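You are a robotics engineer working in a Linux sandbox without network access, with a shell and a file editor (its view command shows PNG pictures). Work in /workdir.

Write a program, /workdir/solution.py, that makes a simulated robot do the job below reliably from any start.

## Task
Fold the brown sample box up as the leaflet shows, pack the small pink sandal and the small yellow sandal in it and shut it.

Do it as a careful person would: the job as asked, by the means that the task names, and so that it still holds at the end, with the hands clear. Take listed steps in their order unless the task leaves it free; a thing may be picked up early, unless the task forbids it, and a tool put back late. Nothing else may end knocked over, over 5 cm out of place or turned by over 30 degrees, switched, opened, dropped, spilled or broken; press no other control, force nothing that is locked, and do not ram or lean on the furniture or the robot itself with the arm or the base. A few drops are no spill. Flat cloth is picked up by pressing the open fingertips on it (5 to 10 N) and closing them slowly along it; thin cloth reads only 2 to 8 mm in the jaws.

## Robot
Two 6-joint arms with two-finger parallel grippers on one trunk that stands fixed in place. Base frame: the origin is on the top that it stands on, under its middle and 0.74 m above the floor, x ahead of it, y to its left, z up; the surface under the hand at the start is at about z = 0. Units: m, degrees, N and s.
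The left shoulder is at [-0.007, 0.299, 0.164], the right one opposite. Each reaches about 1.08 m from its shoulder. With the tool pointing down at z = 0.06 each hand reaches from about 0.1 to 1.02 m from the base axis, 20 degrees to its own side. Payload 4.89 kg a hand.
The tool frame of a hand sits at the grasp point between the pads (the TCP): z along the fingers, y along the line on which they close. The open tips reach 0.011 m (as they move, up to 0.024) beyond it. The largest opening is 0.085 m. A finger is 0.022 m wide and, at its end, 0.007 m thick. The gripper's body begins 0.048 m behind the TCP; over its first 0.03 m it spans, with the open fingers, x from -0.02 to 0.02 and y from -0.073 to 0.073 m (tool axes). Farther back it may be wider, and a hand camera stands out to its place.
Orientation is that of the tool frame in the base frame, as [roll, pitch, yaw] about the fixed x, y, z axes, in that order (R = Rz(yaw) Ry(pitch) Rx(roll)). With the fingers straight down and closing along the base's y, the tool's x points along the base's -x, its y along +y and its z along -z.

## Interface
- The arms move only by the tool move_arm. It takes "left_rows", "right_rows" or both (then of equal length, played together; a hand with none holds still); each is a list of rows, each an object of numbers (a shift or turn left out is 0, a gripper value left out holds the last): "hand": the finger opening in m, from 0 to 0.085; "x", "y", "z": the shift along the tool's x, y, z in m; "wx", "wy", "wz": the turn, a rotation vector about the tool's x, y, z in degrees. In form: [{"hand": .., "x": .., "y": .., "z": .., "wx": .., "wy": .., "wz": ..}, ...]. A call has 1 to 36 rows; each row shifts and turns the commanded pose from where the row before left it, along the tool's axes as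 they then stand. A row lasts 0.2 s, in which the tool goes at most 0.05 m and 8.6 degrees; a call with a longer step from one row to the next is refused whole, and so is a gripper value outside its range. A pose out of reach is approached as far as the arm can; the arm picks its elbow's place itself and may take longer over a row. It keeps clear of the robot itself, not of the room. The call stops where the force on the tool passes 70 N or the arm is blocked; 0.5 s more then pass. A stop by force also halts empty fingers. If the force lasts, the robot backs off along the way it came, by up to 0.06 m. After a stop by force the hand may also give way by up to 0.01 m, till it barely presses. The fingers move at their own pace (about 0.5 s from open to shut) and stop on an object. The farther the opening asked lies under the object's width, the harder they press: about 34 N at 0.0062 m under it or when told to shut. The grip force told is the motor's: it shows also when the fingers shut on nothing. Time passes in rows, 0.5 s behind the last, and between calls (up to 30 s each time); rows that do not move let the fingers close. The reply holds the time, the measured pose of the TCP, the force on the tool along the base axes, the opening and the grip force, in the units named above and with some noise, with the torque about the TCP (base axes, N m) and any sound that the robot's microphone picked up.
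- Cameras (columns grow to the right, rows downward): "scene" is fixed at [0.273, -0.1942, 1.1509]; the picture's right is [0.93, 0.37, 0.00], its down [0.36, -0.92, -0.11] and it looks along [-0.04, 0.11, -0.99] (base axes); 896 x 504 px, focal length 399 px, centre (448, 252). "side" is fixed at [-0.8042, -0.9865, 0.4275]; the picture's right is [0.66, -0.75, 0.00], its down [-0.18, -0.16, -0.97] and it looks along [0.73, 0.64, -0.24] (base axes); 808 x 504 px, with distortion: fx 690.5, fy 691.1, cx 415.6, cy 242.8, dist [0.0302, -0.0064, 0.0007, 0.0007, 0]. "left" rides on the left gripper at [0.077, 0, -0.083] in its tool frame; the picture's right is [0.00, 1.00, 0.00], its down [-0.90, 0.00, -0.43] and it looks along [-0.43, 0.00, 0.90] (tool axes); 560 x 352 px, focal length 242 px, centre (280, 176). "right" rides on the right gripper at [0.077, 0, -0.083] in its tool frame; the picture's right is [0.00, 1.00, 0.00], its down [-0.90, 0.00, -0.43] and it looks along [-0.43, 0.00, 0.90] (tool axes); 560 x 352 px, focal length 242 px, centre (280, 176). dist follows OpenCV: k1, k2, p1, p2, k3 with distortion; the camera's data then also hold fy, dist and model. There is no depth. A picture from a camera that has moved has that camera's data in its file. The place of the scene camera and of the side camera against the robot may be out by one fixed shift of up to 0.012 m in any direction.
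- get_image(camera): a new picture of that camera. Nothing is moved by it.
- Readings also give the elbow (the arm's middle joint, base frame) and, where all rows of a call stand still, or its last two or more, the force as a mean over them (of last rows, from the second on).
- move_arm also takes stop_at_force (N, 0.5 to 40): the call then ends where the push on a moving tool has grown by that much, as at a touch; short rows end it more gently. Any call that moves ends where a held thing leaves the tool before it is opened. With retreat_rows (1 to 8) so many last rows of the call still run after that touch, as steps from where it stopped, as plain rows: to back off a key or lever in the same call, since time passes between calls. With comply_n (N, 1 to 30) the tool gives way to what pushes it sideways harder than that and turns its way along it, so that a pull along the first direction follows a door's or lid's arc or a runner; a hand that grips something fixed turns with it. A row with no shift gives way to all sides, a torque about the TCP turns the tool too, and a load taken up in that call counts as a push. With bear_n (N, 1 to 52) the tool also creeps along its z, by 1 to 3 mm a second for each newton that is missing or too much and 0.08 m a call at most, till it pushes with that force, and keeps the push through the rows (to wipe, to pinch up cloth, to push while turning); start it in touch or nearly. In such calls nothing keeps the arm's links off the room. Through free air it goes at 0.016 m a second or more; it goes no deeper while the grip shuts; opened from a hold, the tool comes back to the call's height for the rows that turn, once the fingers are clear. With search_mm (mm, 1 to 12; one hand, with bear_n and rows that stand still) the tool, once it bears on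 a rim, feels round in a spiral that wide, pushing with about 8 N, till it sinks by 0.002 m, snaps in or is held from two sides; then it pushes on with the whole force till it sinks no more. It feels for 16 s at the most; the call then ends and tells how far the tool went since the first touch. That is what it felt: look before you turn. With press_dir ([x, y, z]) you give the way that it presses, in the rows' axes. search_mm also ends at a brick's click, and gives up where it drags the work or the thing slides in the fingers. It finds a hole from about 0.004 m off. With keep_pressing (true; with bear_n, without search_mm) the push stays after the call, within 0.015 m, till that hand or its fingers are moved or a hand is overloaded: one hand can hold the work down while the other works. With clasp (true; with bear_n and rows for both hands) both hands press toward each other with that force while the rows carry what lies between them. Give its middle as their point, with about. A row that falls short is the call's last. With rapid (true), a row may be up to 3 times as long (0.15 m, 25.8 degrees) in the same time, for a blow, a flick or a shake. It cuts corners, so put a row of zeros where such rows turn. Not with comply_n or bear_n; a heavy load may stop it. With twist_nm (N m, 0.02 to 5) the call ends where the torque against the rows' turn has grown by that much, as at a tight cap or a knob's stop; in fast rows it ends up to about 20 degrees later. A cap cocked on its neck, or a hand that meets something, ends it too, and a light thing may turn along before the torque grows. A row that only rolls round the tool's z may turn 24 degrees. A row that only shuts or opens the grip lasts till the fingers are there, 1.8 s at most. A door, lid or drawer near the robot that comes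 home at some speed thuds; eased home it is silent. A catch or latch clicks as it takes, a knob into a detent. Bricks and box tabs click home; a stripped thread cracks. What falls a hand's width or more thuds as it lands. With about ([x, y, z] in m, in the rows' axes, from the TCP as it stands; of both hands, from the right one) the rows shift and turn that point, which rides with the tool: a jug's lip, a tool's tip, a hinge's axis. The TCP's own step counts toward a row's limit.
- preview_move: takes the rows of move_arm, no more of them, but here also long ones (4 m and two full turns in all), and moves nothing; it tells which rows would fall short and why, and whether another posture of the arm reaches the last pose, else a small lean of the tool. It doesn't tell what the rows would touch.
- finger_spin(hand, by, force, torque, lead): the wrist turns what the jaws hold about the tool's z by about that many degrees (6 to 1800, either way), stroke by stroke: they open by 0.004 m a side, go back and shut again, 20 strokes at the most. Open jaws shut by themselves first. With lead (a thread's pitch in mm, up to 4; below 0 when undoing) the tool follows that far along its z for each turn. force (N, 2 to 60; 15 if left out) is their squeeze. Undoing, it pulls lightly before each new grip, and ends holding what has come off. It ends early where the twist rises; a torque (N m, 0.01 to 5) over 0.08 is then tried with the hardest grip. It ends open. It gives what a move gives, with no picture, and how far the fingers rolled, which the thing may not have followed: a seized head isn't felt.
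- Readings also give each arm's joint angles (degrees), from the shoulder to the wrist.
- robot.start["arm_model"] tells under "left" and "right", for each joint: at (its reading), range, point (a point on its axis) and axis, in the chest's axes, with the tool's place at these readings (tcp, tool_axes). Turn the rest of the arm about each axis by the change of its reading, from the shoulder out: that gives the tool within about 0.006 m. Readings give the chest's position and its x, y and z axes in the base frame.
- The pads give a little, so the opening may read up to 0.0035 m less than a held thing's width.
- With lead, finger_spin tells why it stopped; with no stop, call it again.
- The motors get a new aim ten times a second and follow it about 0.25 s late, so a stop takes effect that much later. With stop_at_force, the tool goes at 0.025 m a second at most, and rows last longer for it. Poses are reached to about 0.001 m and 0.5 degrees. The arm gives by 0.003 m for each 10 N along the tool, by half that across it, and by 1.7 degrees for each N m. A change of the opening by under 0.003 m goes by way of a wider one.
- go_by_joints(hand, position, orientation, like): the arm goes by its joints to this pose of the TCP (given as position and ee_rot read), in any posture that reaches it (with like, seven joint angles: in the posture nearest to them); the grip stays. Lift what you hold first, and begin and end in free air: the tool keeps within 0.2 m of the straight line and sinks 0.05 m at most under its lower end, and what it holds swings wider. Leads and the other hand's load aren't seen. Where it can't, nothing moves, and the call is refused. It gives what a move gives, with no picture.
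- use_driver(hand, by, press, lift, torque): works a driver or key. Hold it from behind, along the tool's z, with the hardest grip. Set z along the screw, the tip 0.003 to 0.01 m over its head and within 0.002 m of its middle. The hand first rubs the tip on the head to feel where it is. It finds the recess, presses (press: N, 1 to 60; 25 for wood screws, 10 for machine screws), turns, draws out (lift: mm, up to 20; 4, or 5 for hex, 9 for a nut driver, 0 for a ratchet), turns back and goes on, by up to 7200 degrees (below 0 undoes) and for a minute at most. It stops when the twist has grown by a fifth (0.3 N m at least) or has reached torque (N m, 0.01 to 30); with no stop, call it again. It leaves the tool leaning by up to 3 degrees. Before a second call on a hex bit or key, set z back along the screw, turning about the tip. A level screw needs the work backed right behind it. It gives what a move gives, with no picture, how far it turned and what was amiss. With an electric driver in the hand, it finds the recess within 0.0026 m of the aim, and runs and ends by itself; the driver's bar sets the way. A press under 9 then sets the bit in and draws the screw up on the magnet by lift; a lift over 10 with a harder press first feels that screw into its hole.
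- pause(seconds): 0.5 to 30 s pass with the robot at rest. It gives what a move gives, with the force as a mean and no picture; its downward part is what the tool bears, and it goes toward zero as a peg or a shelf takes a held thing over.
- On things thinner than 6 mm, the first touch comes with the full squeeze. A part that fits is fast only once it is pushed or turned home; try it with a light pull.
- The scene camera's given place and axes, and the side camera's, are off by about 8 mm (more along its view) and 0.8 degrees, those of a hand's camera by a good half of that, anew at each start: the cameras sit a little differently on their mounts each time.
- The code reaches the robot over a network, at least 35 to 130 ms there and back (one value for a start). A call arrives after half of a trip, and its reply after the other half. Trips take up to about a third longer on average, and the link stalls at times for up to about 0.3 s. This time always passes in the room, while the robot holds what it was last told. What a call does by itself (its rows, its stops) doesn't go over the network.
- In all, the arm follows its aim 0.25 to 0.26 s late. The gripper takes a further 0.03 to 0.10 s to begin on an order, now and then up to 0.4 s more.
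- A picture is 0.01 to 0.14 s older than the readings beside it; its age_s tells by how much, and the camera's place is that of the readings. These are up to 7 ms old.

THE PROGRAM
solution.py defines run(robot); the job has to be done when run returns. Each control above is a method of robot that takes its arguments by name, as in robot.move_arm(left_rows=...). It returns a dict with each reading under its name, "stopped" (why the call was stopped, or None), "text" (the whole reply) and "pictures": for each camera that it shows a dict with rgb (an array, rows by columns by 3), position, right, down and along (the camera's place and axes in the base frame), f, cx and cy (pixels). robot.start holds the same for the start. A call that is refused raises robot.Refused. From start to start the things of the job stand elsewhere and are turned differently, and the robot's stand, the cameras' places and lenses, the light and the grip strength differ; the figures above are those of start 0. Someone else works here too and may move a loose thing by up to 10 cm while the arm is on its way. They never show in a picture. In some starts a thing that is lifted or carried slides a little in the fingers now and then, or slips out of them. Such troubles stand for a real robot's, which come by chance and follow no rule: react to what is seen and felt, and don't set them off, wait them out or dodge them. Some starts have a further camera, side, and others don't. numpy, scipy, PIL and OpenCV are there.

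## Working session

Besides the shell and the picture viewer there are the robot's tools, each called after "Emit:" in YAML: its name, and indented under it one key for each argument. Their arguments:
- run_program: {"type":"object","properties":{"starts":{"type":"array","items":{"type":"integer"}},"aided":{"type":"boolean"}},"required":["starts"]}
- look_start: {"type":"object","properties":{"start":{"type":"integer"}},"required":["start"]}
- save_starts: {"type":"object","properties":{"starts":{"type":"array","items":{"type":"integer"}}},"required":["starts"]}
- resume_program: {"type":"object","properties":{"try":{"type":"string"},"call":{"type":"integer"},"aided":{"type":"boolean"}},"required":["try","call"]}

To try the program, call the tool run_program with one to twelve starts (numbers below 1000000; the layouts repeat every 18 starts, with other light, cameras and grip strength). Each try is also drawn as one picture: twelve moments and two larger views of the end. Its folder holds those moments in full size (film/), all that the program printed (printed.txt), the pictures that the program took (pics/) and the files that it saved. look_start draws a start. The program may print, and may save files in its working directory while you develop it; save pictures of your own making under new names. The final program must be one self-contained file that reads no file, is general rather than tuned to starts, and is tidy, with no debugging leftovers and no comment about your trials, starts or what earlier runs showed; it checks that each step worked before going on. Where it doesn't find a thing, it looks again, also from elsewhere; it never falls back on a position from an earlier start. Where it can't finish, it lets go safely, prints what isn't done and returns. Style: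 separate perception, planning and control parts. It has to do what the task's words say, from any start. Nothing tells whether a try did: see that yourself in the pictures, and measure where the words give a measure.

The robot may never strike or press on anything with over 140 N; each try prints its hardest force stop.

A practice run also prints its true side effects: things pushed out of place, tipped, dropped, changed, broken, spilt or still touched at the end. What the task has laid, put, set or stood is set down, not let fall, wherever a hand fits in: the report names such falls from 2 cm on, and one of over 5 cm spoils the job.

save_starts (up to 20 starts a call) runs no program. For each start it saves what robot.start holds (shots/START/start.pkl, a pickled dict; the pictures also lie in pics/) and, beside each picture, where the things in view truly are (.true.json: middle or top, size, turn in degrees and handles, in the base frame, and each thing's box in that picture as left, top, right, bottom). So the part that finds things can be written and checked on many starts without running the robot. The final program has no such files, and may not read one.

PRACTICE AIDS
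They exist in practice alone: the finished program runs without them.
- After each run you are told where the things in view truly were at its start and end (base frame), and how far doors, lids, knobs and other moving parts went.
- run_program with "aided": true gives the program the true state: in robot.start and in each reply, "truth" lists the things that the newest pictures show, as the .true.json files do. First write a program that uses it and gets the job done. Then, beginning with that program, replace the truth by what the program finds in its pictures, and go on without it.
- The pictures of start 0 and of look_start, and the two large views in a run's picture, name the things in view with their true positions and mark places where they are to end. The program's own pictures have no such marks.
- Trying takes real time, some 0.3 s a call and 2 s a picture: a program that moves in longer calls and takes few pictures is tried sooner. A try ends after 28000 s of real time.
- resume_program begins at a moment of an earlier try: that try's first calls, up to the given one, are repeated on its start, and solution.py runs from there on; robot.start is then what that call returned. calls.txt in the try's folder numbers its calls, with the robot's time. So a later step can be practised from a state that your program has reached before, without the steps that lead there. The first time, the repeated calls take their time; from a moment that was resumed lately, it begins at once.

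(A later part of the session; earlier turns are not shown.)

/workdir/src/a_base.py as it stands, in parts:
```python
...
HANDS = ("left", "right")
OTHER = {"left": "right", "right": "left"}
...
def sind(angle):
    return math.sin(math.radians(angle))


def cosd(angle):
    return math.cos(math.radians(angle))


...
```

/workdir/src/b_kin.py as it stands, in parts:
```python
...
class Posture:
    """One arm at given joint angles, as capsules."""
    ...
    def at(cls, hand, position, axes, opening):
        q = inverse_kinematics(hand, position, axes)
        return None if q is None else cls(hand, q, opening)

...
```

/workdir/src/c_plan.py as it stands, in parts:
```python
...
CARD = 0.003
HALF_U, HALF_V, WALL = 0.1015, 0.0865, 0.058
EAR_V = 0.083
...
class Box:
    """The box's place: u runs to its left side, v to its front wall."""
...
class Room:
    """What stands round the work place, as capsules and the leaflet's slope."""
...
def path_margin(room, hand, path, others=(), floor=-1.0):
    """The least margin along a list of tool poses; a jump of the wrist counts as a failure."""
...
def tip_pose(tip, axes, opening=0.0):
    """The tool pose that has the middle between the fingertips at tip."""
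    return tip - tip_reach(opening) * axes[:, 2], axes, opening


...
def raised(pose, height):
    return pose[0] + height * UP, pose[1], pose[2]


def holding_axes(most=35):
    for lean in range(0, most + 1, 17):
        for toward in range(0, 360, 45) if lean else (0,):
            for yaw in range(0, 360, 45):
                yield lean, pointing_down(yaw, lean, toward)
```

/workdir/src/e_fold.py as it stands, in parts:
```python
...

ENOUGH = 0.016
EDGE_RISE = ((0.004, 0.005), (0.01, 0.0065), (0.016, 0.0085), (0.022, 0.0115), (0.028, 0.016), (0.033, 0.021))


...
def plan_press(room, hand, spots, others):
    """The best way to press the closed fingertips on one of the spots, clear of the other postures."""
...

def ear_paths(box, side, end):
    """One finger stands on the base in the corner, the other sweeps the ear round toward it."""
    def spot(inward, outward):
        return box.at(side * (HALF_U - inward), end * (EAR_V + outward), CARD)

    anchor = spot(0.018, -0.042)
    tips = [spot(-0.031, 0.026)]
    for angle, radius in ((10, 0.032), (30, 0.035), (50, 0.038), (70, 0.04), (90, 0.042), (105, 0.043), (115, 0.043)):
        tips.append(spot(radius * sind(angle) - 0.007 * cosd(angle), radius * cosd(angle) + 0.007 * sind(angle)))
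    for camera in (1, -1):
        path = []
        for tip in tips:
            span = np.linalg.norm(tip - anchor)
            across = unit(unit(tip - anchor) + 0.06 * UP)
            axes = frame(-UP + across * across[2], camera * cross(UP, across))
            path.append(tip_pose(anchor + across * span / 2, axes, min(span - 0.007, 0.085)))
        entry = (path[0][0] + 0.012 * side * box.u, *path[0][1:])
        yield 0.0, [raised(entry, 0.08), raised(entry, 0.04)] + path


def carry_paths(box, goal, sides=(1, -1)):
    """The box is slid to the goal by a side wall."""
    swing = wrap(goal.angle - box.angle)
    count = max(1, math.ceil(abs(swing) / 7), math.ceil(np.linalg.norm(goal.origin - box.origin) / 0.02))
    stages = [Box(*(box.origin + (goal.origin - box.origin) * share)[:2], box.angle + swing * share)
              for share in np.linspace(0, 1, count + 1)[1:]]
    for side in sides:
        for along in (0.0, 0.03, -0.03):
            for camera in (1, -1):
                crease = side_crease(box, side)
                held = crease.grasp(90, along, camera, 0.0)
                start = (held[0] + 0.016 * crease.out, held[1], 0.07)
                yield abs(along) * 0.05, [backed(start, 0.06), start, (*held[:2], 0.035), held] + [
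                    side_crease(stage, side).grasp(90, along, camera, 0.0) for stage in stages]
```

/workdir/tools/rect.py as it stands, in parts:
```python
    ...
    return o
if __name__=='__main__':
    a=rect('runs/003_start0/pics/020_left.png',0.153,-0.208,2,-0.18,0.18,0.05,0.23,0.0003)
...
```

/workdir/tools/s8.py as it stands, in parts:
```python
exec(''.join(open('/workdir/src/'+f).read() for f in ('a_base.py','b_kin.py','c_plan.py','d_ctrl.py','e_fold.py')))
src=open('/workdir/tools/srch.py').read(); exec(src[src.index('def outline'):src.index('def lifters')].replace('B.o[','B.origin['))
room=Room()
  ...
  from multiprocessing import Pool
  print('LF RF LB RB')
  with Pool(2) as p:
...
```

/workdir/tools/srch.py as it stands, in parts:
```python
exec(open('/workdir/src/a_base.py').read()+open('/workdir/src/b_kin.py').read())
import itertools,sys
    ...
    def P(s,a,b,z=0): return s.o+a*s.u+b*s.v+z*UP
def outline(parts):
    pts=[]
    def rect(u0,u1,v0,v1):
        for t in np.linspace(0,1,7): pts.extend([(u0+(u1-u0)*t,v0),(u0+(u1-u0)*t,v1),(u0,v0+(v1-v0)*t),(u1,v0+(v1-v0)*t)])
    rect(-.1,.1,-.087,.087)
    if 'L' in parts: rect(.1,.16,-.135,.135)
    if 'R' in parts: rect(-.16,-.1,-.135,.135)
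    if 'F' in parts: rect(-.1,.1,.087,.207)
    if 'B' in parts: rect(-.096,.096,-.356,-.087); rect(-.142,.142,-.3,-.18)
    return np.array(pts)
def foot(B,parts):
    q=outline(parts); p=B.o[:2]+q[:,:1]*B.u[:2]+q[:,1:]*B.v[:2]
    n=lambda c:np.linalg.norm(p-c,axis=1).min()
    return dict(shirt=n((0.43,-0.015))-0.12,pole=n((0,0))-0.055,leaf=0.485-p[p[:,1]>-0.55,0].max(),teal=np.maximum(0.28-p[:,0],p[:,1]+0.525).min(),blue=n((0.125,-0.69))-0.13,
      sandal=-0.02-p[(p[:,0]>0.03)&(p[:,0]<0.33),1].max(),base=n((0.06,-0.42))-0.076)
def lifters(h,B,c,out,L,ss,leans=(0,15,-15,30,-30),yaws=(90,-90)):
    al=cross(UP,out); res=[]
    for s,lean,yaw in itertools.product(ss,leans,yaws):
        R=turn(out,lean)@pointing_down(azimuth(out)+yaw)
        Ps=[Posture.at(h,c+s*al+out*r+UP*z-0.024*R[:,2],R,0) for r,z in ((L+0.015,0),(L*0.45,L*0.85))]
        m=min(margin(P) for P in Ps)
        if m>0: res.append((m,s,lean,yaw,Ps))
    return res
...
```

```bash
cd /workdir; python3 - <<'E'
s=open('src/e_fold.py').read()
i=s.index("def ear_paths"); j=s.index("def carry_paths")
s=s[:i]+'''def ear_path(box, side, end, axes):
    """Closed fingertips that sweep an ear round its upright crease."""
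    corner, path = box.at(side * HALF_U, end * EAR_V, 0.03), []
    for angle in (-68, -40, -10, 20, 50, 80, 110, EAR_FOLD):
        ray = cosd(angle) * end * box.v - sind(angle) * side * box.u
        ahead = -sind(angle) * end * box.v - cosd(angle) * side * box.u
        width = 0.011 * abs(axes[:, 0] @ ahead) + 0.009 * abs(axes[:, 1] @ ahead) + CARD / 2
        path.append(tip_pose(corner + 0.04 * ray - width * ahead, axes))
    return [raised(path[0], 0.055)] + path + [raised(path[-1], 0.055)]


def plan_sweep(room, hand, box, ear, others=()):
    best = (-1.0, None)
    for lean, axes in holding_axes(17):
        if best[0] >= ENOUGH:
            break
        path = ear_path(box, *ear, axes)
        score = min(0.03, path_margin(room, hand, path[1:-1:2] + path[-2:-1], others, best[0] + lean * 2e-4)) - lean * 2e-4
        if score > best[0]:
            best = (score, path)
    return best


'''+s[j:]
s=s.replace("ENOUGH = 0.016\n","ENOUGH = 0.016\nEAR_FOLD = 140\n")
open('src/e_fold.py','w').write(s)
E
cat > tools/s9.py <<'E'
exec(''.join(open('/workdir/src/'+f).read() for f in ('a_base.py','b_kin.py','c_plan.py','d_ctrl.py','e_fold.py')))
src=open('/workdir/tools/srch.py').read(); exec(src[src.index('def outline'):src.index('def lifters')].replace('B.o[','B.origin['))
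room=Room()
SP={'lidL':(0.08,-0.28),'lidL2':(0.08,-0.18),'flapL':(0.07,-0.335),'iwL':(0.07,0.185),'iwR':(-0.07,0.185),'iw':(0,0.185),'bF':(0,0.05),'bB':(0,-0.04),'bL':(0.045,0),'bR':(-0.045,0)}
def job(a):
    B=Box(*a); bad={k:round(float(v),3) for k,v in foot(B,'FB').items() if v<0 and k not in('sandal','base')}
    rb=min(np.linalg.norm(B.at(u,v)[:2]-(0.06,-0.42)) for u,v in((-.14,-.128),(-.1015,-.142),(-.06,-.125)))-0.095
    po=min(np.linalg.norm(B.at(u,v)[:2]) for u,v in((-.14,.128),(-.1015,.142),(-.06,.125)))-0.055
    out=[]
    holds={h:{} for h in HANDS}
    for e in (1,-1):
      for s in (1,-1):
        o=[]
        for h in HANDS:
            m,path=plan_sweep(room,h,B,(s,e))
            if m<0.003: continue
            for k,sp in SP.items():
                m2,hold=plan_press(room,OTHER[h],[B.at(*sp,CARD)],[Posture.at(h,*p) for p in path[1:-1:2]+path[-2:-1]])
                if m2>0.005: o.append(h[0]+':'+k); 
        out.append(' '.join(o[:12]))
    return '%s rb%d po%d %s\n'%(a,rb*1000,po*1000,bad)+''.join('    %s %s\n'%(n,o) for n,o in zip('LF RF LB RB'.split(),out))
if __name__=='__main__':
  from multiprocessing import Pool
  with Pool(2) as p:
    for r in p.map(job,[(0.225,-0.135,12),(0.163,-0.205,-6),(0.18,-0.19,-5),(0.19,-0.16,5),(0.2,-0.17,15),(0.19,-0.19,10),(0.17,-0.18,-15)],1): print(r,end='')
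E
time python3 tools/s9.py
```

```text
(0.225, -0.135, 12) rb46 po17 {}
    LF 
    RF l:lidL l:lidL2 l:flapL l:bB r:lidL r:lidL2 r:iwL r:iw
    LB l:lidL l:flapL l:iw l:bF l:bL l:bR r:iwL r:iwR r:iw r:bF r:bL r:bR
    RB r:lidL r:lidL2 r:flapL r:iwL r:iwR r:iw
(0.163, -0.205, -6) rb-9 po18 {}
    LF l:lidL l:lidL2 l:flapL l:bB l:bR r:iwR r:iw
    RF l:lidL l:flapL r:lidL2 r:iwL r:iwR r:iw r:bB r:bL
    LB r:iwL r:iwR r:iw r:bF r:bL r:bR
    RB 
(0.18, -0.19, -5) rb2 po17 {}
    LF l:lidL l:lidL2 l:flapL l:bL l:bR r:iwR r:iw
    RF l:lidL l:flapL r:lidL2 r:iwL r:iw r:bL
    LB r:iwL r:iwR r:iw r:bF r:bL r:bR
    RB 
(0.19, -0.16, 5) rb22 po4 {}
    LF 
    RF l:lidL l:lidL2 l:flapL r:lidL r:lidL2 r:iwL r:iwR r:iw
    LB l:lidL l:bF r:iwL r:iwR r:iw r:bF r:bL r:bR
    RB 
(0.2, -0.17, 15) rb2 po33 {'pole': -0.005}
    LF 
    RF l:lidL l:flapL r:lidL r:lidL2 r:iwL r:iwR r:iw r:bB r:bL
    LB l:lidL l:flapL l:iw l:bF l:bR r:iwL r:iwR r:iw r:bF r:bL r:bR
    RB 
(0.19, -0.19, 10) rb-14 po38 {'teal': -0.004}
    LF l:lidL l:lidL2 l:bR r:iwR r:iw
    RF l:lidL l:lidL2 r:lidL r:lidL2 r:iwL r:iwR r:iw r:bF r:bB r:bL
    LB l:lidL l:bR r:iwL r:iwR r:iw r:bF r:bL r:bR
    RB 
(0.17, -0.18, -15) rb36 po15 {'shirt': -0.01}
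    LF l:lidL l:flapL r:iwR r:iw
    RF l:lidL l:lidL2 l:flapL r:iwL r:iwR r:iw
    LB r:iwL r:iwR r:iw r:bF r:bB r:bL r:bR
    RB 
real	0m30.092s
user	0m52.206s
sys	0m1.244s
```

```bash
cd /workdir; ls; wc -l src/*.py exp/*.py tools/*; cat tools/b.sh tools/l.sh
```

```text
__pycache__
exp
old
pics
runs
shots
solution.py
src
start0
tools
v
   71 src/a_base.py
  119 src/b_kin.py
  137 src/c_plan.py
  137 src/d_ctrl.py
  132 src/e_fold.py
  119 src/j_job.py
   54 src/z_dev.py
   29 exp/fw.py
    5 exp/x1.py
   33 exp/x2.py
   40 exp/x3.py
   10 exp/x4.py
   15 exp/x5.py
   29 exp/x6.py
   21 exp/x7.py
   20 tools/b.sh
    2 tools/l.sh
   15 tools/mont.py
   13 tools/rect.py
   11 tools/s1.py
   15 tools/s2.py
   18 tools/s3.py
   18 tools/s4.py
   14 tools/s5.py
   15 tools/s6.py
   12 tools/s7.py
   12 tools/s8.py
   25 tools/s9.py
   86 tools/srch.py
    9 tools/summ.py
   10 tools/t2.py
   14 tools/t_kin.py
 1260 total
#!/bin/bash
# b.sh exp.py [run call]
cd /workdir; cat src/[a-y]_*.py src/z_dev.py $1 > solution.py
python3 - $2 $3 >> solution.py <<'P'
import sys,json,glob
r=None
if len(sys.argv)>2:
    r=[int(sys.argv[2]),None]
    for f in glob.glob('runs/%s*/**/aims.txt'%sys.argv[1],recursive=True):
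        for l in open(f):
            j=json.loads(l)
            if j[0]==r[0]: r=j
print('RESUME=',r)
print('''_run=run
def run(robot):
    import traceback
    try: _run(robot)
    except Exception as e: log('EXC',repr(e)[:300],[f.lineno for f in traceback.extract_tb(e.__traceback__)],traceback.extract_tb(e.__traceback__)[-1].line)''')
P
python3 -m py_compile solution.py; date
#!/bin/bash
cd /workdir; d=$(ls -d runs/* | sort | tail -n ${1:-1} | head -n 1); echo $d; cat $(find $d -name log.txt) | cut -c1-260
```

```bash
cd /workdir; cat src/a_base.py src/b_kin.py src/c_plan.py
```

```text
import math
import re

import cv2
import numpy as np
from scipy import ndimage, optimize
from scipy.spatial.transform import Rotation

# ----------------------------------------------------------------------------------------------
# Geometry
# ----------------------------------------------------------------------------------------------

UP = np.array([0.0, 0.0, 1.0])
HANDS = ("left", "right")
OTHER = {"left": "right", "right": "left"}


def vec(*parts):
    return np.array(parts, float)


def unit(v):
    v = np.asarray(v, float)
    return v / math.sqrt(v @ v)


def cross(a, b):
    return vec(a[1] * b[2] - a[2] * b[1], a[2] * b[0] - a[0] * b[2], a[0] * b[1] - a[1] * b[0])


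def sind(angle):
    return math.sin(math.radians(angle))


def cosd(angle):
    return math.cos(math.radians(angle))


def wrap(angle):
    return (angle + 180.0) % 360.0 - 180.0


def heading(angle):
    return vec(cosd(angle), sind(angle), 0.0)


def azimuth(v):
    return math.degrees(math.atan2(v[1], v[0]))


def turn(axis, angle):
    x, y, z = unit(axis)
    k = np.array([[0, -z, y], [z, 0, -x], [-y, x, 0]])
    return np.eye(3) + sind(angle) * k + (1 - cosd(angle)) * (k @ k)


def frame(z, x):
    """Tool axes with the fingers along z and the camera side as near to x as can be."""
    z = unit(z)
    x = unit(x - z * (x @ z))
    return np.column_stack([x, cross(z, x), z])


def pointing_down(yaw, lean=0.0, toward=0.0):
    """Fingers down, camera side at azimuth yaw, the wrist leaning toward another azimuth."""
    return turn(heading(toward + 90), lean) @ frame(-UP, heading(yaw))


def steps(first, last, size):
    return np.linspace(first, last, max(1, math.ceil(abs(last - first) / size - 1e-9)) + 1)[1:]


# ----------------------------------------------------------------------------------------------
# Planning: arm kinematics and clearances
# ----------------------------------------------------------------------------------------------

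MIRROR = {"right": vec(1, 1, 1), "left": vec(1, -1, 1)}
SHOULDER = vec(0.06, -0.42, 0.164)
JOINT_RANGE = np.array([[-170, 170], [-95, 112], [2, 164], [-66, 273], [-170, 170], [-175, 175]], float)
UPPER_ARM, FOREARM, WRIST_OFFSET, WRIST_LINK, TOOL_LENGTH = 0.425, 0.392, 0.134, 0.1, 0.242
ARM_RADII = vec(0.082, 0.06, 0.05, 0.055, 0.038, 0.04, 0.04, 0.04)
HAND_RADII = vec(0.042, 0.024, *[0.006, 0.006, 0.014, 0.011, 0.018] * 2)
RADII = np.concatenate([ARM_RADII, HAND_RADII])
POLE = (np.array([[0, 0, 0], [0.03, 0, 0.085], [-0.01, 0, 0.09]]),
        np.array([[0, 0, 0.04], [-0.1, 0, 0.085], [-0.16, 0, 1.0]]), vec(0.05, 0.035, 0.02))


def tip_reach(opening):
    """How far the fingertips stand out beyond the grasp point."""
    return math.sqrt(0.0575 ** 2 - (opening / 2 - 0.0057) ** 2) - 0.033


def inverse_kinematics(hand, position, axes):
    m = MIRROR[hand]
    z, x = axes[:, 2] * m, axes[:, 0] * m
    wrist = position * m - TOOL_LENGTH * z - SHOULDER
    radius = math.hypot(wrist[0], wrist[1])
    if radius < WRIST_OFFSET + 0.001:
        return None
    pan = math.atan2(wrist[1], wrist[0]) - math.asin(WRIST_OFFSET / radius)
    ahead, aside = vec(math.cos(pan), math.sin(pan), 0), vec(-math.sin(pan), math.cos(pan), 0)
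    link = cross(z, aside)
    if link @ link < 0.04:
        return None
    link = unit(link)
    root = wrist - WRIST_LINK * link
    r, h = root @ ahead, root[2]
    c = (r * r + h * h - UPPER_ARM ** 2 - FOREARM ** 2) / (2 * UPPER_ARM * FOREARM)
    if abs(c) > 1:
        return None
    elbow = math.acos(c)
    lift = math.atan2(r, h) - math.atan2(FOREARM * math.sin(elbow), UPPER_ARM + FOREARM * c)
    q = np.degrees([pan, lift, elbow, lift + elbow - math.atan2(-link[2], link @ ahead),
                    math.acos(z @ aside), math.atan2(cross(-link, x) @ z, -link @ x)])
    q[3] = (q[3] + 66) % 360 - 66
    return q


def forward_kinematics(hand, q):
    """The tool's place and axes, and the two ends of each arm link."""
    m = MIRROR[hand]
    ahead, aside = heading(q[0]), heading(q[0] + 90)
    upper = sind(q[1]) * ahead + cosd(q[1]) * UP
    fore = sind(q[1] + q[2]) * ahead + cosd(q[1] + q[2]) * UP
    link = cosd(q[1] + q[2] - q[3]) * ahead - sind(q[1] + q[2] - q[3]) * UP
    z = cosd(q[4]) * aside + sind(q[4]) * cross(aside, link)
    x = -cosd(q[5]) * link - sind(q[5]) * cross(z, link)
    hub = SHOULDER + 0.138 * aside
    elbow = SHOULDER + 0.007 * aside + UPPER_ARM * upper
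    first = elbow + FOREARM * fore
    second = first + (WRIST_OFFSET - 0.007) * aside
    wrist = second + WRIST_LINK * link
    links = np.array([(SHOULDER - 0.16 * UP, SHOULDER - 0.01 * UP), (hub - 0.1 * aside, hub + 0.02 * aside),
                      (hub, hub + 0.4 * upper), (elbow + 0.02 * aside, elbow + 0.14 * aside),
                      (elbow + 0.01 * fore, first), (first - 0.02 * aside, first + 0.12 * aside),
                      (second - 0.01 * link, second + 0.11 * link), (wrist - 0.02 * z, wrist + 0.06 * z)])
    return (wrist + TOOL_LENGTH * z) * m, np.column_stack([x * m, cross(z * m, x * m), z * m]), links * m


def hand_links(opening):
    t, half = tip_reach(opening), opening / 2
    links = [((0, 0, -0.15), (0, 0, -0.10)), ((0.08, -0.008, -0.09), (0.08, 0.008, -0.09))]
    for s in (1, -1):
        links += [((x, s * (half + 0.004), t - 0.005), (x, s * (half + 0.008), t - 0.04)) for x in (-0.006, 0.006)]
        links += [((0, s * (half + 0.012), t - 0.045), (0, s * (half + 0.02), t - 0.052)),
                  ((0, s * (half + 0.022), t - 0.052), (0, s * (0.052 + opening * 0.12), -0.065 - opening / 4)),
                  ((0, s * (half + 0.008), t - 0.05), (0, s * 0.013, -0.077))]
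    return np.array(links)


def capsule_gap(first, second):
    """The least distance between two sets of capsules, each as (starts, ends, radii)."""
    a, b = first[0][:, None], second[0][None]
    u, v, w = first[1][:, None] - a, second[1][None] - b, a - b
    uu, uv, vv = (u * u).sum(-1) + 1e-12, (u * v).sum(-1), (v * v).sum(-1) + 1e-12
    uw, vw = (u * w).sum(-1), (v * w).sum(-1)
    s = np.clip((uv * vw - vv * uw) / np.maximum(uu * vv - uv * uv, 1e-14), 0, 1)
    t = np.clip((uv * s + vw) / vv, 0, 1)
    s = np.clip((uv * t - uw) / uu, 0, 1)
    apart = np.sqrt(((w + s[..., None] * u - t[..., None] * v) ** 2).sum(-1))
    return float((apart - first[2][:, None] - second[2][None]).min())


class Posture:
    """One arm at given joint angles, as capsules."""

    def __init__(self, hand, q, opening):
        self.hand, self.q, self.opening = hand, q, opening
        self.position, self.axes, links = forward_kinematics(hand, q)
        self.links = np.concatenate([links, self.position + hand_links(opening) @ self.axes.T])

    @classmethod
    def at(cls, hand, position, axes, opening):
        q = inverse_kinematics(hand, position, axes)
        return None if q is None else cls(hand, q, opening)

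    def part(self, first=0, last=None):
        return self.links[first:last, 0], self.links[first:last, 1], RADII[first:last]

    def own_margin(self):
        """What is to spare toward the joint limits, the arm itself, the pole and the table."""
        joints = np.minimum(self.q - JOINT_RANGE[:, 0], JOINT_RANGE[:, 1] - self.q).min()
        table = (self.links[4:10, :, 2].min(1) - RADII[4:10]).min()
        return min((joints - 3) * 0.003, table - 0.01, capsule_gap(self.part(1), POLE),
                   capsule_gap(self.part(5), self.part(0, 1)) - 0.025, capsule_gap(self.part(5), self.part(1, 3)) - 0.045,
                   capsule_gap(self.part(8), self.part(4, 5)) - 0.045)

    def margin_to(self, other):
        return capsule_gap(self.part(), other.part()) - 0.025


# ----------------------------------------------------------------------------------------------
# Planning: the room, the box and free paths
# ----------------------------------------------------------------------------------------------

CARD = 0.003
HALF_U, HALF_V, WALL = 0.1015, 0.0865, 0.058
EAR_V = 0.083
INNER_V, INNER = 0.151, 0.056
LID_V, FLAP_V, FLAP = -0.145, -0.308, 0.048
WING_U, WING = 0.096, 0.046


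class Failed(Exception):
    """A step that can't be done or didn't work."""


class Box:
    """The box's place: u runs to its left side, v to its front wall."""

    def __init__(self, x, y, angle):
        self.origin, self.angle = vec(x, y, 0.0), wrap(angle)
        self.u, self.v = heading(angle), heading(angle + 90)

    def at(self, u, v, z=0.0):
        return self.origin + u * self.u + v * self.v + z * UP

    def local(self, point):
        return (np.asarray(point) - self.origin) @ np.column_stack([self.u, self.v, UP])


class Room:
    """What stands round the work place, as capsules and the leaflet's slope."""

    def __init__(self):
        self.heaps = (np.array([[0.43, -0.02, 0.01], [0.13, -0.72, -0.04], [0.34, -0.62, -0.03]]),
                      np.array([[0.43, 0.03, 0.01], [0.13, -0.72, -0.04], [0.6, -0.62, -0.03]]),
                      vec(0.115, 0.15, 0.11))
        self.leaflet_x = 0.49

    def margin(self, posture):
        if posture is None:
            return -1.0
        ends = posture.links[4:]
        x, y, z = ends[..., 0], ends[..., 1], ends[..., 2]
        leaflet = np.max([(self.leaflet_x + 0.7 * z - x) / 1.22, z - 0.27, -0.55 - y, y + 0.05], axis=0)
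        return min(posture.own_margin(), float((leaflet - RADII[4:, None]).min()),
                   capsule_gap(posture.part(4), self.heaps))


def free_path(start, goal, margin):
    """Joint angles from start to goal along which margin(q) doesn't get worse than at the ends."""
    least = min(0.0, margin(start), margin(goal)) - 0.002

    def reach(a, b):
        count = max(1, math.ceil(np.abs(b - a).max() / 2.5))
        for i in range(1, count + 1):
            if margin(a + (b - a) * i / count) < least:
                return (i - 1) / count
        return 1.0

    if reach(start, goal) == 1.0:
        return [start, goal]
    rng = np.random.default_rng(1)
    low = np.maximum(np.minimum(start, goal) - vec(35, 35, 45, 45, 30, 40), JOINT_RANGE[:, 0])
    high = np.minimum(np.maximum(start, goal) + vec(35, 35, 45, 45, 30, 40), JOINT_RANGE[:, 1])
    low[4], high[4] = max(low[4], 20), min(high[4], 160)
    weight = vec(1, 1, 1, 0.5, 0.5, 0.2)
    trees = [([start], [-1]), ([goal], [-1])]

    def grow(tree, target):
        near = int(np.argmin(np.abs((np.array(tree[0]) - target) * weight).sum(1)))
        share = reach(tree[0][near], target)
        if share > 0:
            tree[0].append(tree[0][near] + (target - tree[0][near]) * (share if share == 1.0 else 0.8 * share))
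            tree[1].append(near)
        return share

    def branch(tree):
        nodes, i = [], len(tree[0]) - 1
        while i >= 0:
            nodes.append(tree[0][i])
            i = tree[1][i]
        return nodes

    for count in range(1500):
        first, second = trees[count % 2], trees[1 - count % 2]
        if grow(first, rng.uniform(low, high)) > 0 and grow(second, first[0][-1]) == 1.0:
            path = branch(trees[0])[::-1] + branch(trees[1])[1:]
            for _ in range(40):
                if len(path) < 3:
                    break
                i = int(rng.integers(len(path) - 2))
                j = int(rng.integers(i + 1, len(path) - 1))
                a = path[i] + (path[i + 1] - path[i]) * rng.uniform() ** 2
                b = path[j + 1] + (path[j] - path[j + 1]) * rng.uniform() ** 2
                if reach(path[i], path[j + 1]) == 1.0:
                    path = path[:i + 1] + path[j + 1:]
                elif reach(a, b) == 1.0:
                    path = path[:i + 1] + [a, b] + path[j + 1:]
            return path
    return None


def path_margin(room, hand, path, others=(), floor=-1.0):
    """The least margin along a list of tool poses; a jump of the wrist counts as a failure."""
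    least, before = 1.0, None
    for position, axes, opening in path:
        posture = Posture.at(hand, position, axes, opening)
        if posture is None or (before is not None and np.abs(posture.q - before).max() > 120):
            return -1.0
        before = posture.q
        least = min(least, room.margin(posture), *(posture.margin_to(other) for other in others))
        if least <= floor:
            break
    return least


def tip_pose(tip, axes, opening=0.0):
    """The tool pose that has the middle between the fingertips at tip."""
    return tip - tip_reach(opening) * axes[:, 2], axes, opening


def backed(pose, distance):
    return pose[0] - distance * pose[1][:, 2], pose[1], pose[2]


def raised(pose, height):
    return pose[0] + height * UP, pose[1], pose[2]


def holding_axes(most=35):
    for lean in range(0, most + 1, 17):
        for toward in range(0, 360, 45) if lean else (0,):
            for yaw in range(0, 360, 45):
                yield lean, pointing_down(yaw, lean, toward)
```

```bash
cd /workdir; cat src/d_ctrl.py src/e_fold.py
```

```text
# ----------------------------------------------------------------------------------------------
# Control: the arms
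# ----------------------------------------------------------------------------------------------

REST = {"left": (vec(0.3, 0.3, 0.3), pointing_down(180), 0.0),
        "right": (vec(-0.235, -0.625, 0.35), pointing_down(35), 0.0)}


class Arms:
    """Moves the hands along tool poses (position, axes, opening) and keeps track of their aims."""

    def __init__(self, robot, room):
        self.robot, self.room, self.reading = robot, room, robot.start
        self.aim = {hand: (*self.pose(hand), min(0.085, max(0.0, self.width(hand)))) for hand in HANDS}
        self.ceiling = 0.075

    def pose(self, hand):
        return (vec(*self.reading[hand + "_position"]),
                Rotation.from_euler("xyz", self.reading[hand + "_ee_rot"], degrees=True).as_matrix())

    def force(self, hand):
        return vec(*self.reading[hand + "_contact_force"])

    def width(self, hand):
        return self.reading[hand + "_gripper_width"]

    def posture(self, hand):
        return Posture.at(hand, *self.aim[hand])

    @staticmethod
    def between(start, path, step, swing):
        """The path cut into rows."""
        rows = []
        for pose in path:
            twist = Rotation.from_matrix(start[1].T @ pose[1]).as_rotvec()
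            count = max(1, math.ceil(np.linalg.norm(pose[0] - start[0]) / step - 1e-9),
                        math.ceil(math.degrees(np.linalg.norm(twist)) / swing - 1e-9))
            rows += [(start[0] + (pose[0] - start[0]) * i / count,
                      start[1] @ Rotation.from_rotvec(twist * i / count).as_matrix(), pose[2])
                     for i in range(1, count + 1)]
            start = pose
        return rows

    def send(self, hand, poses, **options):
        rows, (position, axes, opening) = [], self.aim[hand]
        for pose in poses:
            change = (*(axes.T @ (pose[0] - position)), *Rotation.from_matrix(axes.T @ pose[1]).as_rotvec(degrees=True))
            rows.append(dict(zip(("x", "y", "z", "wx", "wy", "wz"), map(float, change))))
            if abs(pose[2] - opening) > 1e-6:
                rows[-1]["hand"] = float(pose[2])
            position, axes, opening = pose
        self.reading = self.robot.move_arm(**{hand + "_rows": rows}, **options)
        self.aim[hand] = poses[-1]
        stopped = self.reading["stopped"]
        done = len(poses)
        if stopped:
            row = re.search(r"row (\d+)", stopped)
            done = min(done, int(row.group(1))) if row else done
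        slack = 0.006 + 0.0005 * np.linalg.norm(self.force(hand))
        if stopped or np.linalg.norm(self.pose(hand)[0] - poses[-1][0]) > slack:
            self.aim[hand] = (*self.pose(hand), poses[done - 1][2])
            stopped = stopped or "fell short"
        return stopped, done

    def move(self, hand, *path, step=0.04, swing=7.5, settle=0, **options):
        """Follows the path; returns why it ended early, or None. A card's edge that leaves the pads is no stop."""
        rows = self.between(self.aim[hand], path, step, swing)
        rows += [rows[-1]] * settle
        for _ in range(len(rows) // 36 + 12):
            stopped, done = self.send(hand, rows[:36], **options)
            if stopped and "held thing" not in stopped:
                return stopped
            rows = self.between(self.aim[hand], rows[done - 1:], step, swing) if stopped else rows[done:]
            if not rows:
                return None
        return "stopped again and again"

    def must(self, hand, *path, **options):
        stopped = self.move(hand, *path, **options)
        if stopped:
            raise Failed(f"the {hand} hand was stopped ({stopped})")

    def push(self, hand, direction, force, shifts):
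        """Pushes that way with a steady force while the hand makes the shifts; returns why it was stopped, or None."""
        position, axes, opening = self.aim[hand]
        self.send(hand, [(position + shift, axes, opening) for shift in shifts],
                  bear_n=force, press_dir=[float(part) for part in direction @ axes])
        self.aim[hand] = (*self.pose(hand), opening)
        return self.reading["stopped"]

    def settle(self, hand, pose):
        """Goes to a pose in free air and takes the place it reads there as its aim."""
        self.must(hand, pose, settle=2)
        self.aim[hand] = (*self.pose(hand), pose[2])

    def grip(self, hand, opening, settle=2):
        self.move(hand, (*self.aim[hand][:2], opening), settle=settle)
        return self.width(hand)

    def plan_travel(self, hand, pose, other):
        start, goal = inverse_kinematics(hand, *self.aim[hand][:2]), inverse_kinematics(hand, *pose[:2])
        if start is None or goal is None:
            return None
        opening = max(pose[2], self.aim[hand][2])
        ends = [Posture(hand, q, opening) for q in (start, goal)]
        lowest = min(self.ceiling, *((end.links[8:, :, 2].min(1) - HAND_RADII).min() for end in ends))

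        def margin(q):
            posture = Posture(hand, q, opening)
            height = (posture.links[8:, :, 2].min(1) - HAND_RADII).min()
            return min(self.room.margin(posture), posture.margin_to(other), height - lowest)

        corners = free_path(start, goal, margin)
        if corners is None:
            return None
        path, last = [], self.aim[hand]
        dense = [(*forward_kinematics(hand, a + (b - a) * share)[:2], pose[2]) for a, b in zip(corners, corners[1:])
                 for share in steps(0, 1, 1 / max(1.0, np.abs(b - a).max()))]
        for here, ahead in zip(dense, dense[1:]):
            if (np.linalg.norm(ahead[0] - last[0]) > 0.047
                    or np.trace(last[1].T @ ahead[1]) < 1 + 2 * cosd(8.2)):
                path.append(here)
                last = here
        return path + [pose]

    def travel(self, hand, pose):
        """Goes through free air to the pose."""
        path = self.plan_travel(hand, pose, self.posture(OTHER[hand]))
        if path is None:
            raise Failed(f"no free path for the {hand} hand")
        self.must(hand, *path, step=0.048, swing=8.3)

    def rest(self, hand):
        if np.linalg.norm(self.aim[hand][0] - REST[hand][0]) > 0.01:
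            self.travel(hand, REST[hand])


# ----------------------------------------------------------------------------------------------
# Planning: the folds
# ----------------------------------------------------------------------------------------------

ENOUGH = 0.016
EAR_FOLD = 140
EDGE_RISE = ((0.004, 0.005), (0.01, 0.0065), (0.016, 0.0085), (0.022, 0.0115), (0.028, 0.016), (0.033, 0.021))


class Crease:
    """A crease that lies on the table, with the panel that hangs on it."""

    def __init__(self, middle, out, reach):
        self.middle, self.out, self.reach = middle + CARD / 2 * UP, out, reach
        self.along = cross(UP, out)

    def ray(self, angle):
        return cosd(angle) * self.out + sind(angle) * UP

    def point(self, angle, radius, along=0.0):
        return self.middle + along * self.along + radius * self.ray(angle)

    def grasp(self, angle, along, camera, opening, radius=0.05):
        return self.point(angle, radius, along), frame(-self.ray(angle), camera * self.along), opening


def side_crease(box, side):
    return Crease(box.at(side * HALF_U, 0), side * box.u, WALL + 0.0005)


def best_of(options):
    """The option with the highest score; options yields (score, option)."""
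    return max(options, key=lambda scored: scored[0], default=(-1.0, None))


def plan_press(room, hand, spots, others):
    """The best way to press the closed fingertips on one of the spots, clear of the other postures."""
    best = (-1.0, None)
    for lean, axes in holding_axes():
        if best[0] >= ENOUGH:
            break
        for spot in spots:
            pose, cost = tip_pose(spot + (0.011 * abs(axes[2, 0]) + 0.007 * abs(axes[2, 1])) * UP, axes), lean * 1e-4
            if best[0] >= 0.03 - cost:
                continue
            score = min(0.03, path_margin(room, hand, [pose, backed(pose, 0.07)], others, best[0] + cost)) - cost
            if score > best[0]:
                best = (score, pose)
    return best


def stroke_pose(crease, angle, along, yaw, lean):
    """Closed fingertips on a panel: pushing on its edge while it rises, then on its back."""
    axes = turn(crease.along, lean * np.interp(angle, (70, 130), (0, 1))) @ pointing_down(azimuth(crease.out) + yaw)
    radius = crease.reach - np.interp(angle, (55, 70, 95, 120), (0.0085, 0.006, 0.006, 0.011))
    aside = np.interp(angle, (20, 60, 100, 180), (0.004, 0.0045, 0.007, 0.0035))
    height = np.interp(angle, (0, 15, 60, 100, 180), (-0.0027, -0.0045, -0.0005, 0.0, 0.001))
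    return tip_pose(crease.point(angle, radius, along) + aside * crease.out + height * UP, axes)


def stroke_start(crease, along, yaw):
    return tip_pose(crease.point(0, crease.reach + 0.012, along) - CARD / 2 * UP, pointing_down(azimuth(crease.out) + yaw))


def plan_stroke(room, crease, alongs, depths, last):
    """One hand pins the blank while the other pushes on the panel's edge and carries it up and over."""
    best = (-1.0, None)
    for lean in (0, 25) if last > 100 else (0,):
        for hand in HANDS:
            for along in alongs:
                for yaw in (90, -90):
                    start = stroke_start(crease, along, yaw)
                    path = [raised(start, 0.09), start] + [stroke_pose(crease, angle, along, yaw, lean)
                                                           for angle in steps(45, last, 45)]
                    own = min(0.03, path_margin(room, hand, path)) - lean * 2e-4
                    if own <= max(best[0], -0.01) or best[0] >= ENOUGH:
                        continue
                    spots = [crease.point(0, -depth, along) + CARD / 2 * UP for depth in depths]
                    score, hold = plan_press(room, OTHER[hand], spots, [Posture.at(hand, *pose) for pose in path])
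                    if min(own, score) > best[0]:
                        best = (min(own, score), (hand, along, yaw, lean, hold))
    return best


def resting(hand):
    return Posture.at(hand, *REST[hand])


def plan_alone(room, paths):
    """The best hand for the best of the paths, with the other hand at rest."""
    return best_of((min(0.03, path_margin(room, hand, path, [resting(OTHER[hand])])) - cost, (hand, path))
                   for cost, path in paths for hand in HANDS)


def ear_path(box, side, end, axes):
    """Closed fingertips that sweep an ear round its upright crease."""
    corner, path = box.at(side * HALF_U, end * EAR_V, 0.03), []
    for angle in (-68, -40, -10, 20, 50, 80, 110, EAR_FOLD):
        ray = cosd(angle) * end * box.v - sind(angle) * side * box.u
        ahead = -sind(angle) * end * box.v - cosd(angle) * side * box.u
        width = 0.011 * abs(axes[:, 0] @ ahead) + 0.009 * abs(axes[:, 1] @ ahead) + CARD / 2
        path.append(tip_pose(corner + 0.04 * ray - width * ahead, axes))
    return [raised(path[0], 0.055)] + path + [raised(path[-1], 0.055)]


def plan_sweep(room, hand, box, ear, others=()):
    best = (-1.0, None)
    for lean, axes in holding_axes(17):
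        if best[0] >= ENOUGH:
            break
        path = ear_path(box, *ear, axes)
        score = min(0.03, path_margin(room, hand, path[1:-1:2] + path[-2:-1], others, best[0] + lean * 2e-4)) - lean * 2e-4
        if score > best[0]:
            best = (score, path)
    return best


def carry_paths(box, goal, sides=(1, -1)):
    """The box is slid to the goal by a side wall."""
    swing = wrap(goal.angle - box.angle)
    count = max(1, math.ceil(abs(swing) / 7), math.ceil(np.linalg.norm(goal.origin - box.origin) / 0.02))
    stages = [Box(*(box.origin + (goal.origin - box.origin) * share)[:2], box.angle + swing * share)
              for share in np.linspace(0, 1, count + 1)[1:]]
    for side in sides:
        for along in (0.0, 0.03, -0.03):
            for camera in (1, -1):
                crease = side_crease(box, side)
                held = crease.grasp(90, along, camera, 0.0)
                start = (held[0] + 0.016 * crease.out, held[1], 0.07)
                yield abs(along) * 0.05, [backed(start, 0.06), start, (*held[:2], 0.035), held] + [
                    side_crease(stage, side).grasp(90, along, camera, 0.0) for stage in stages]
```

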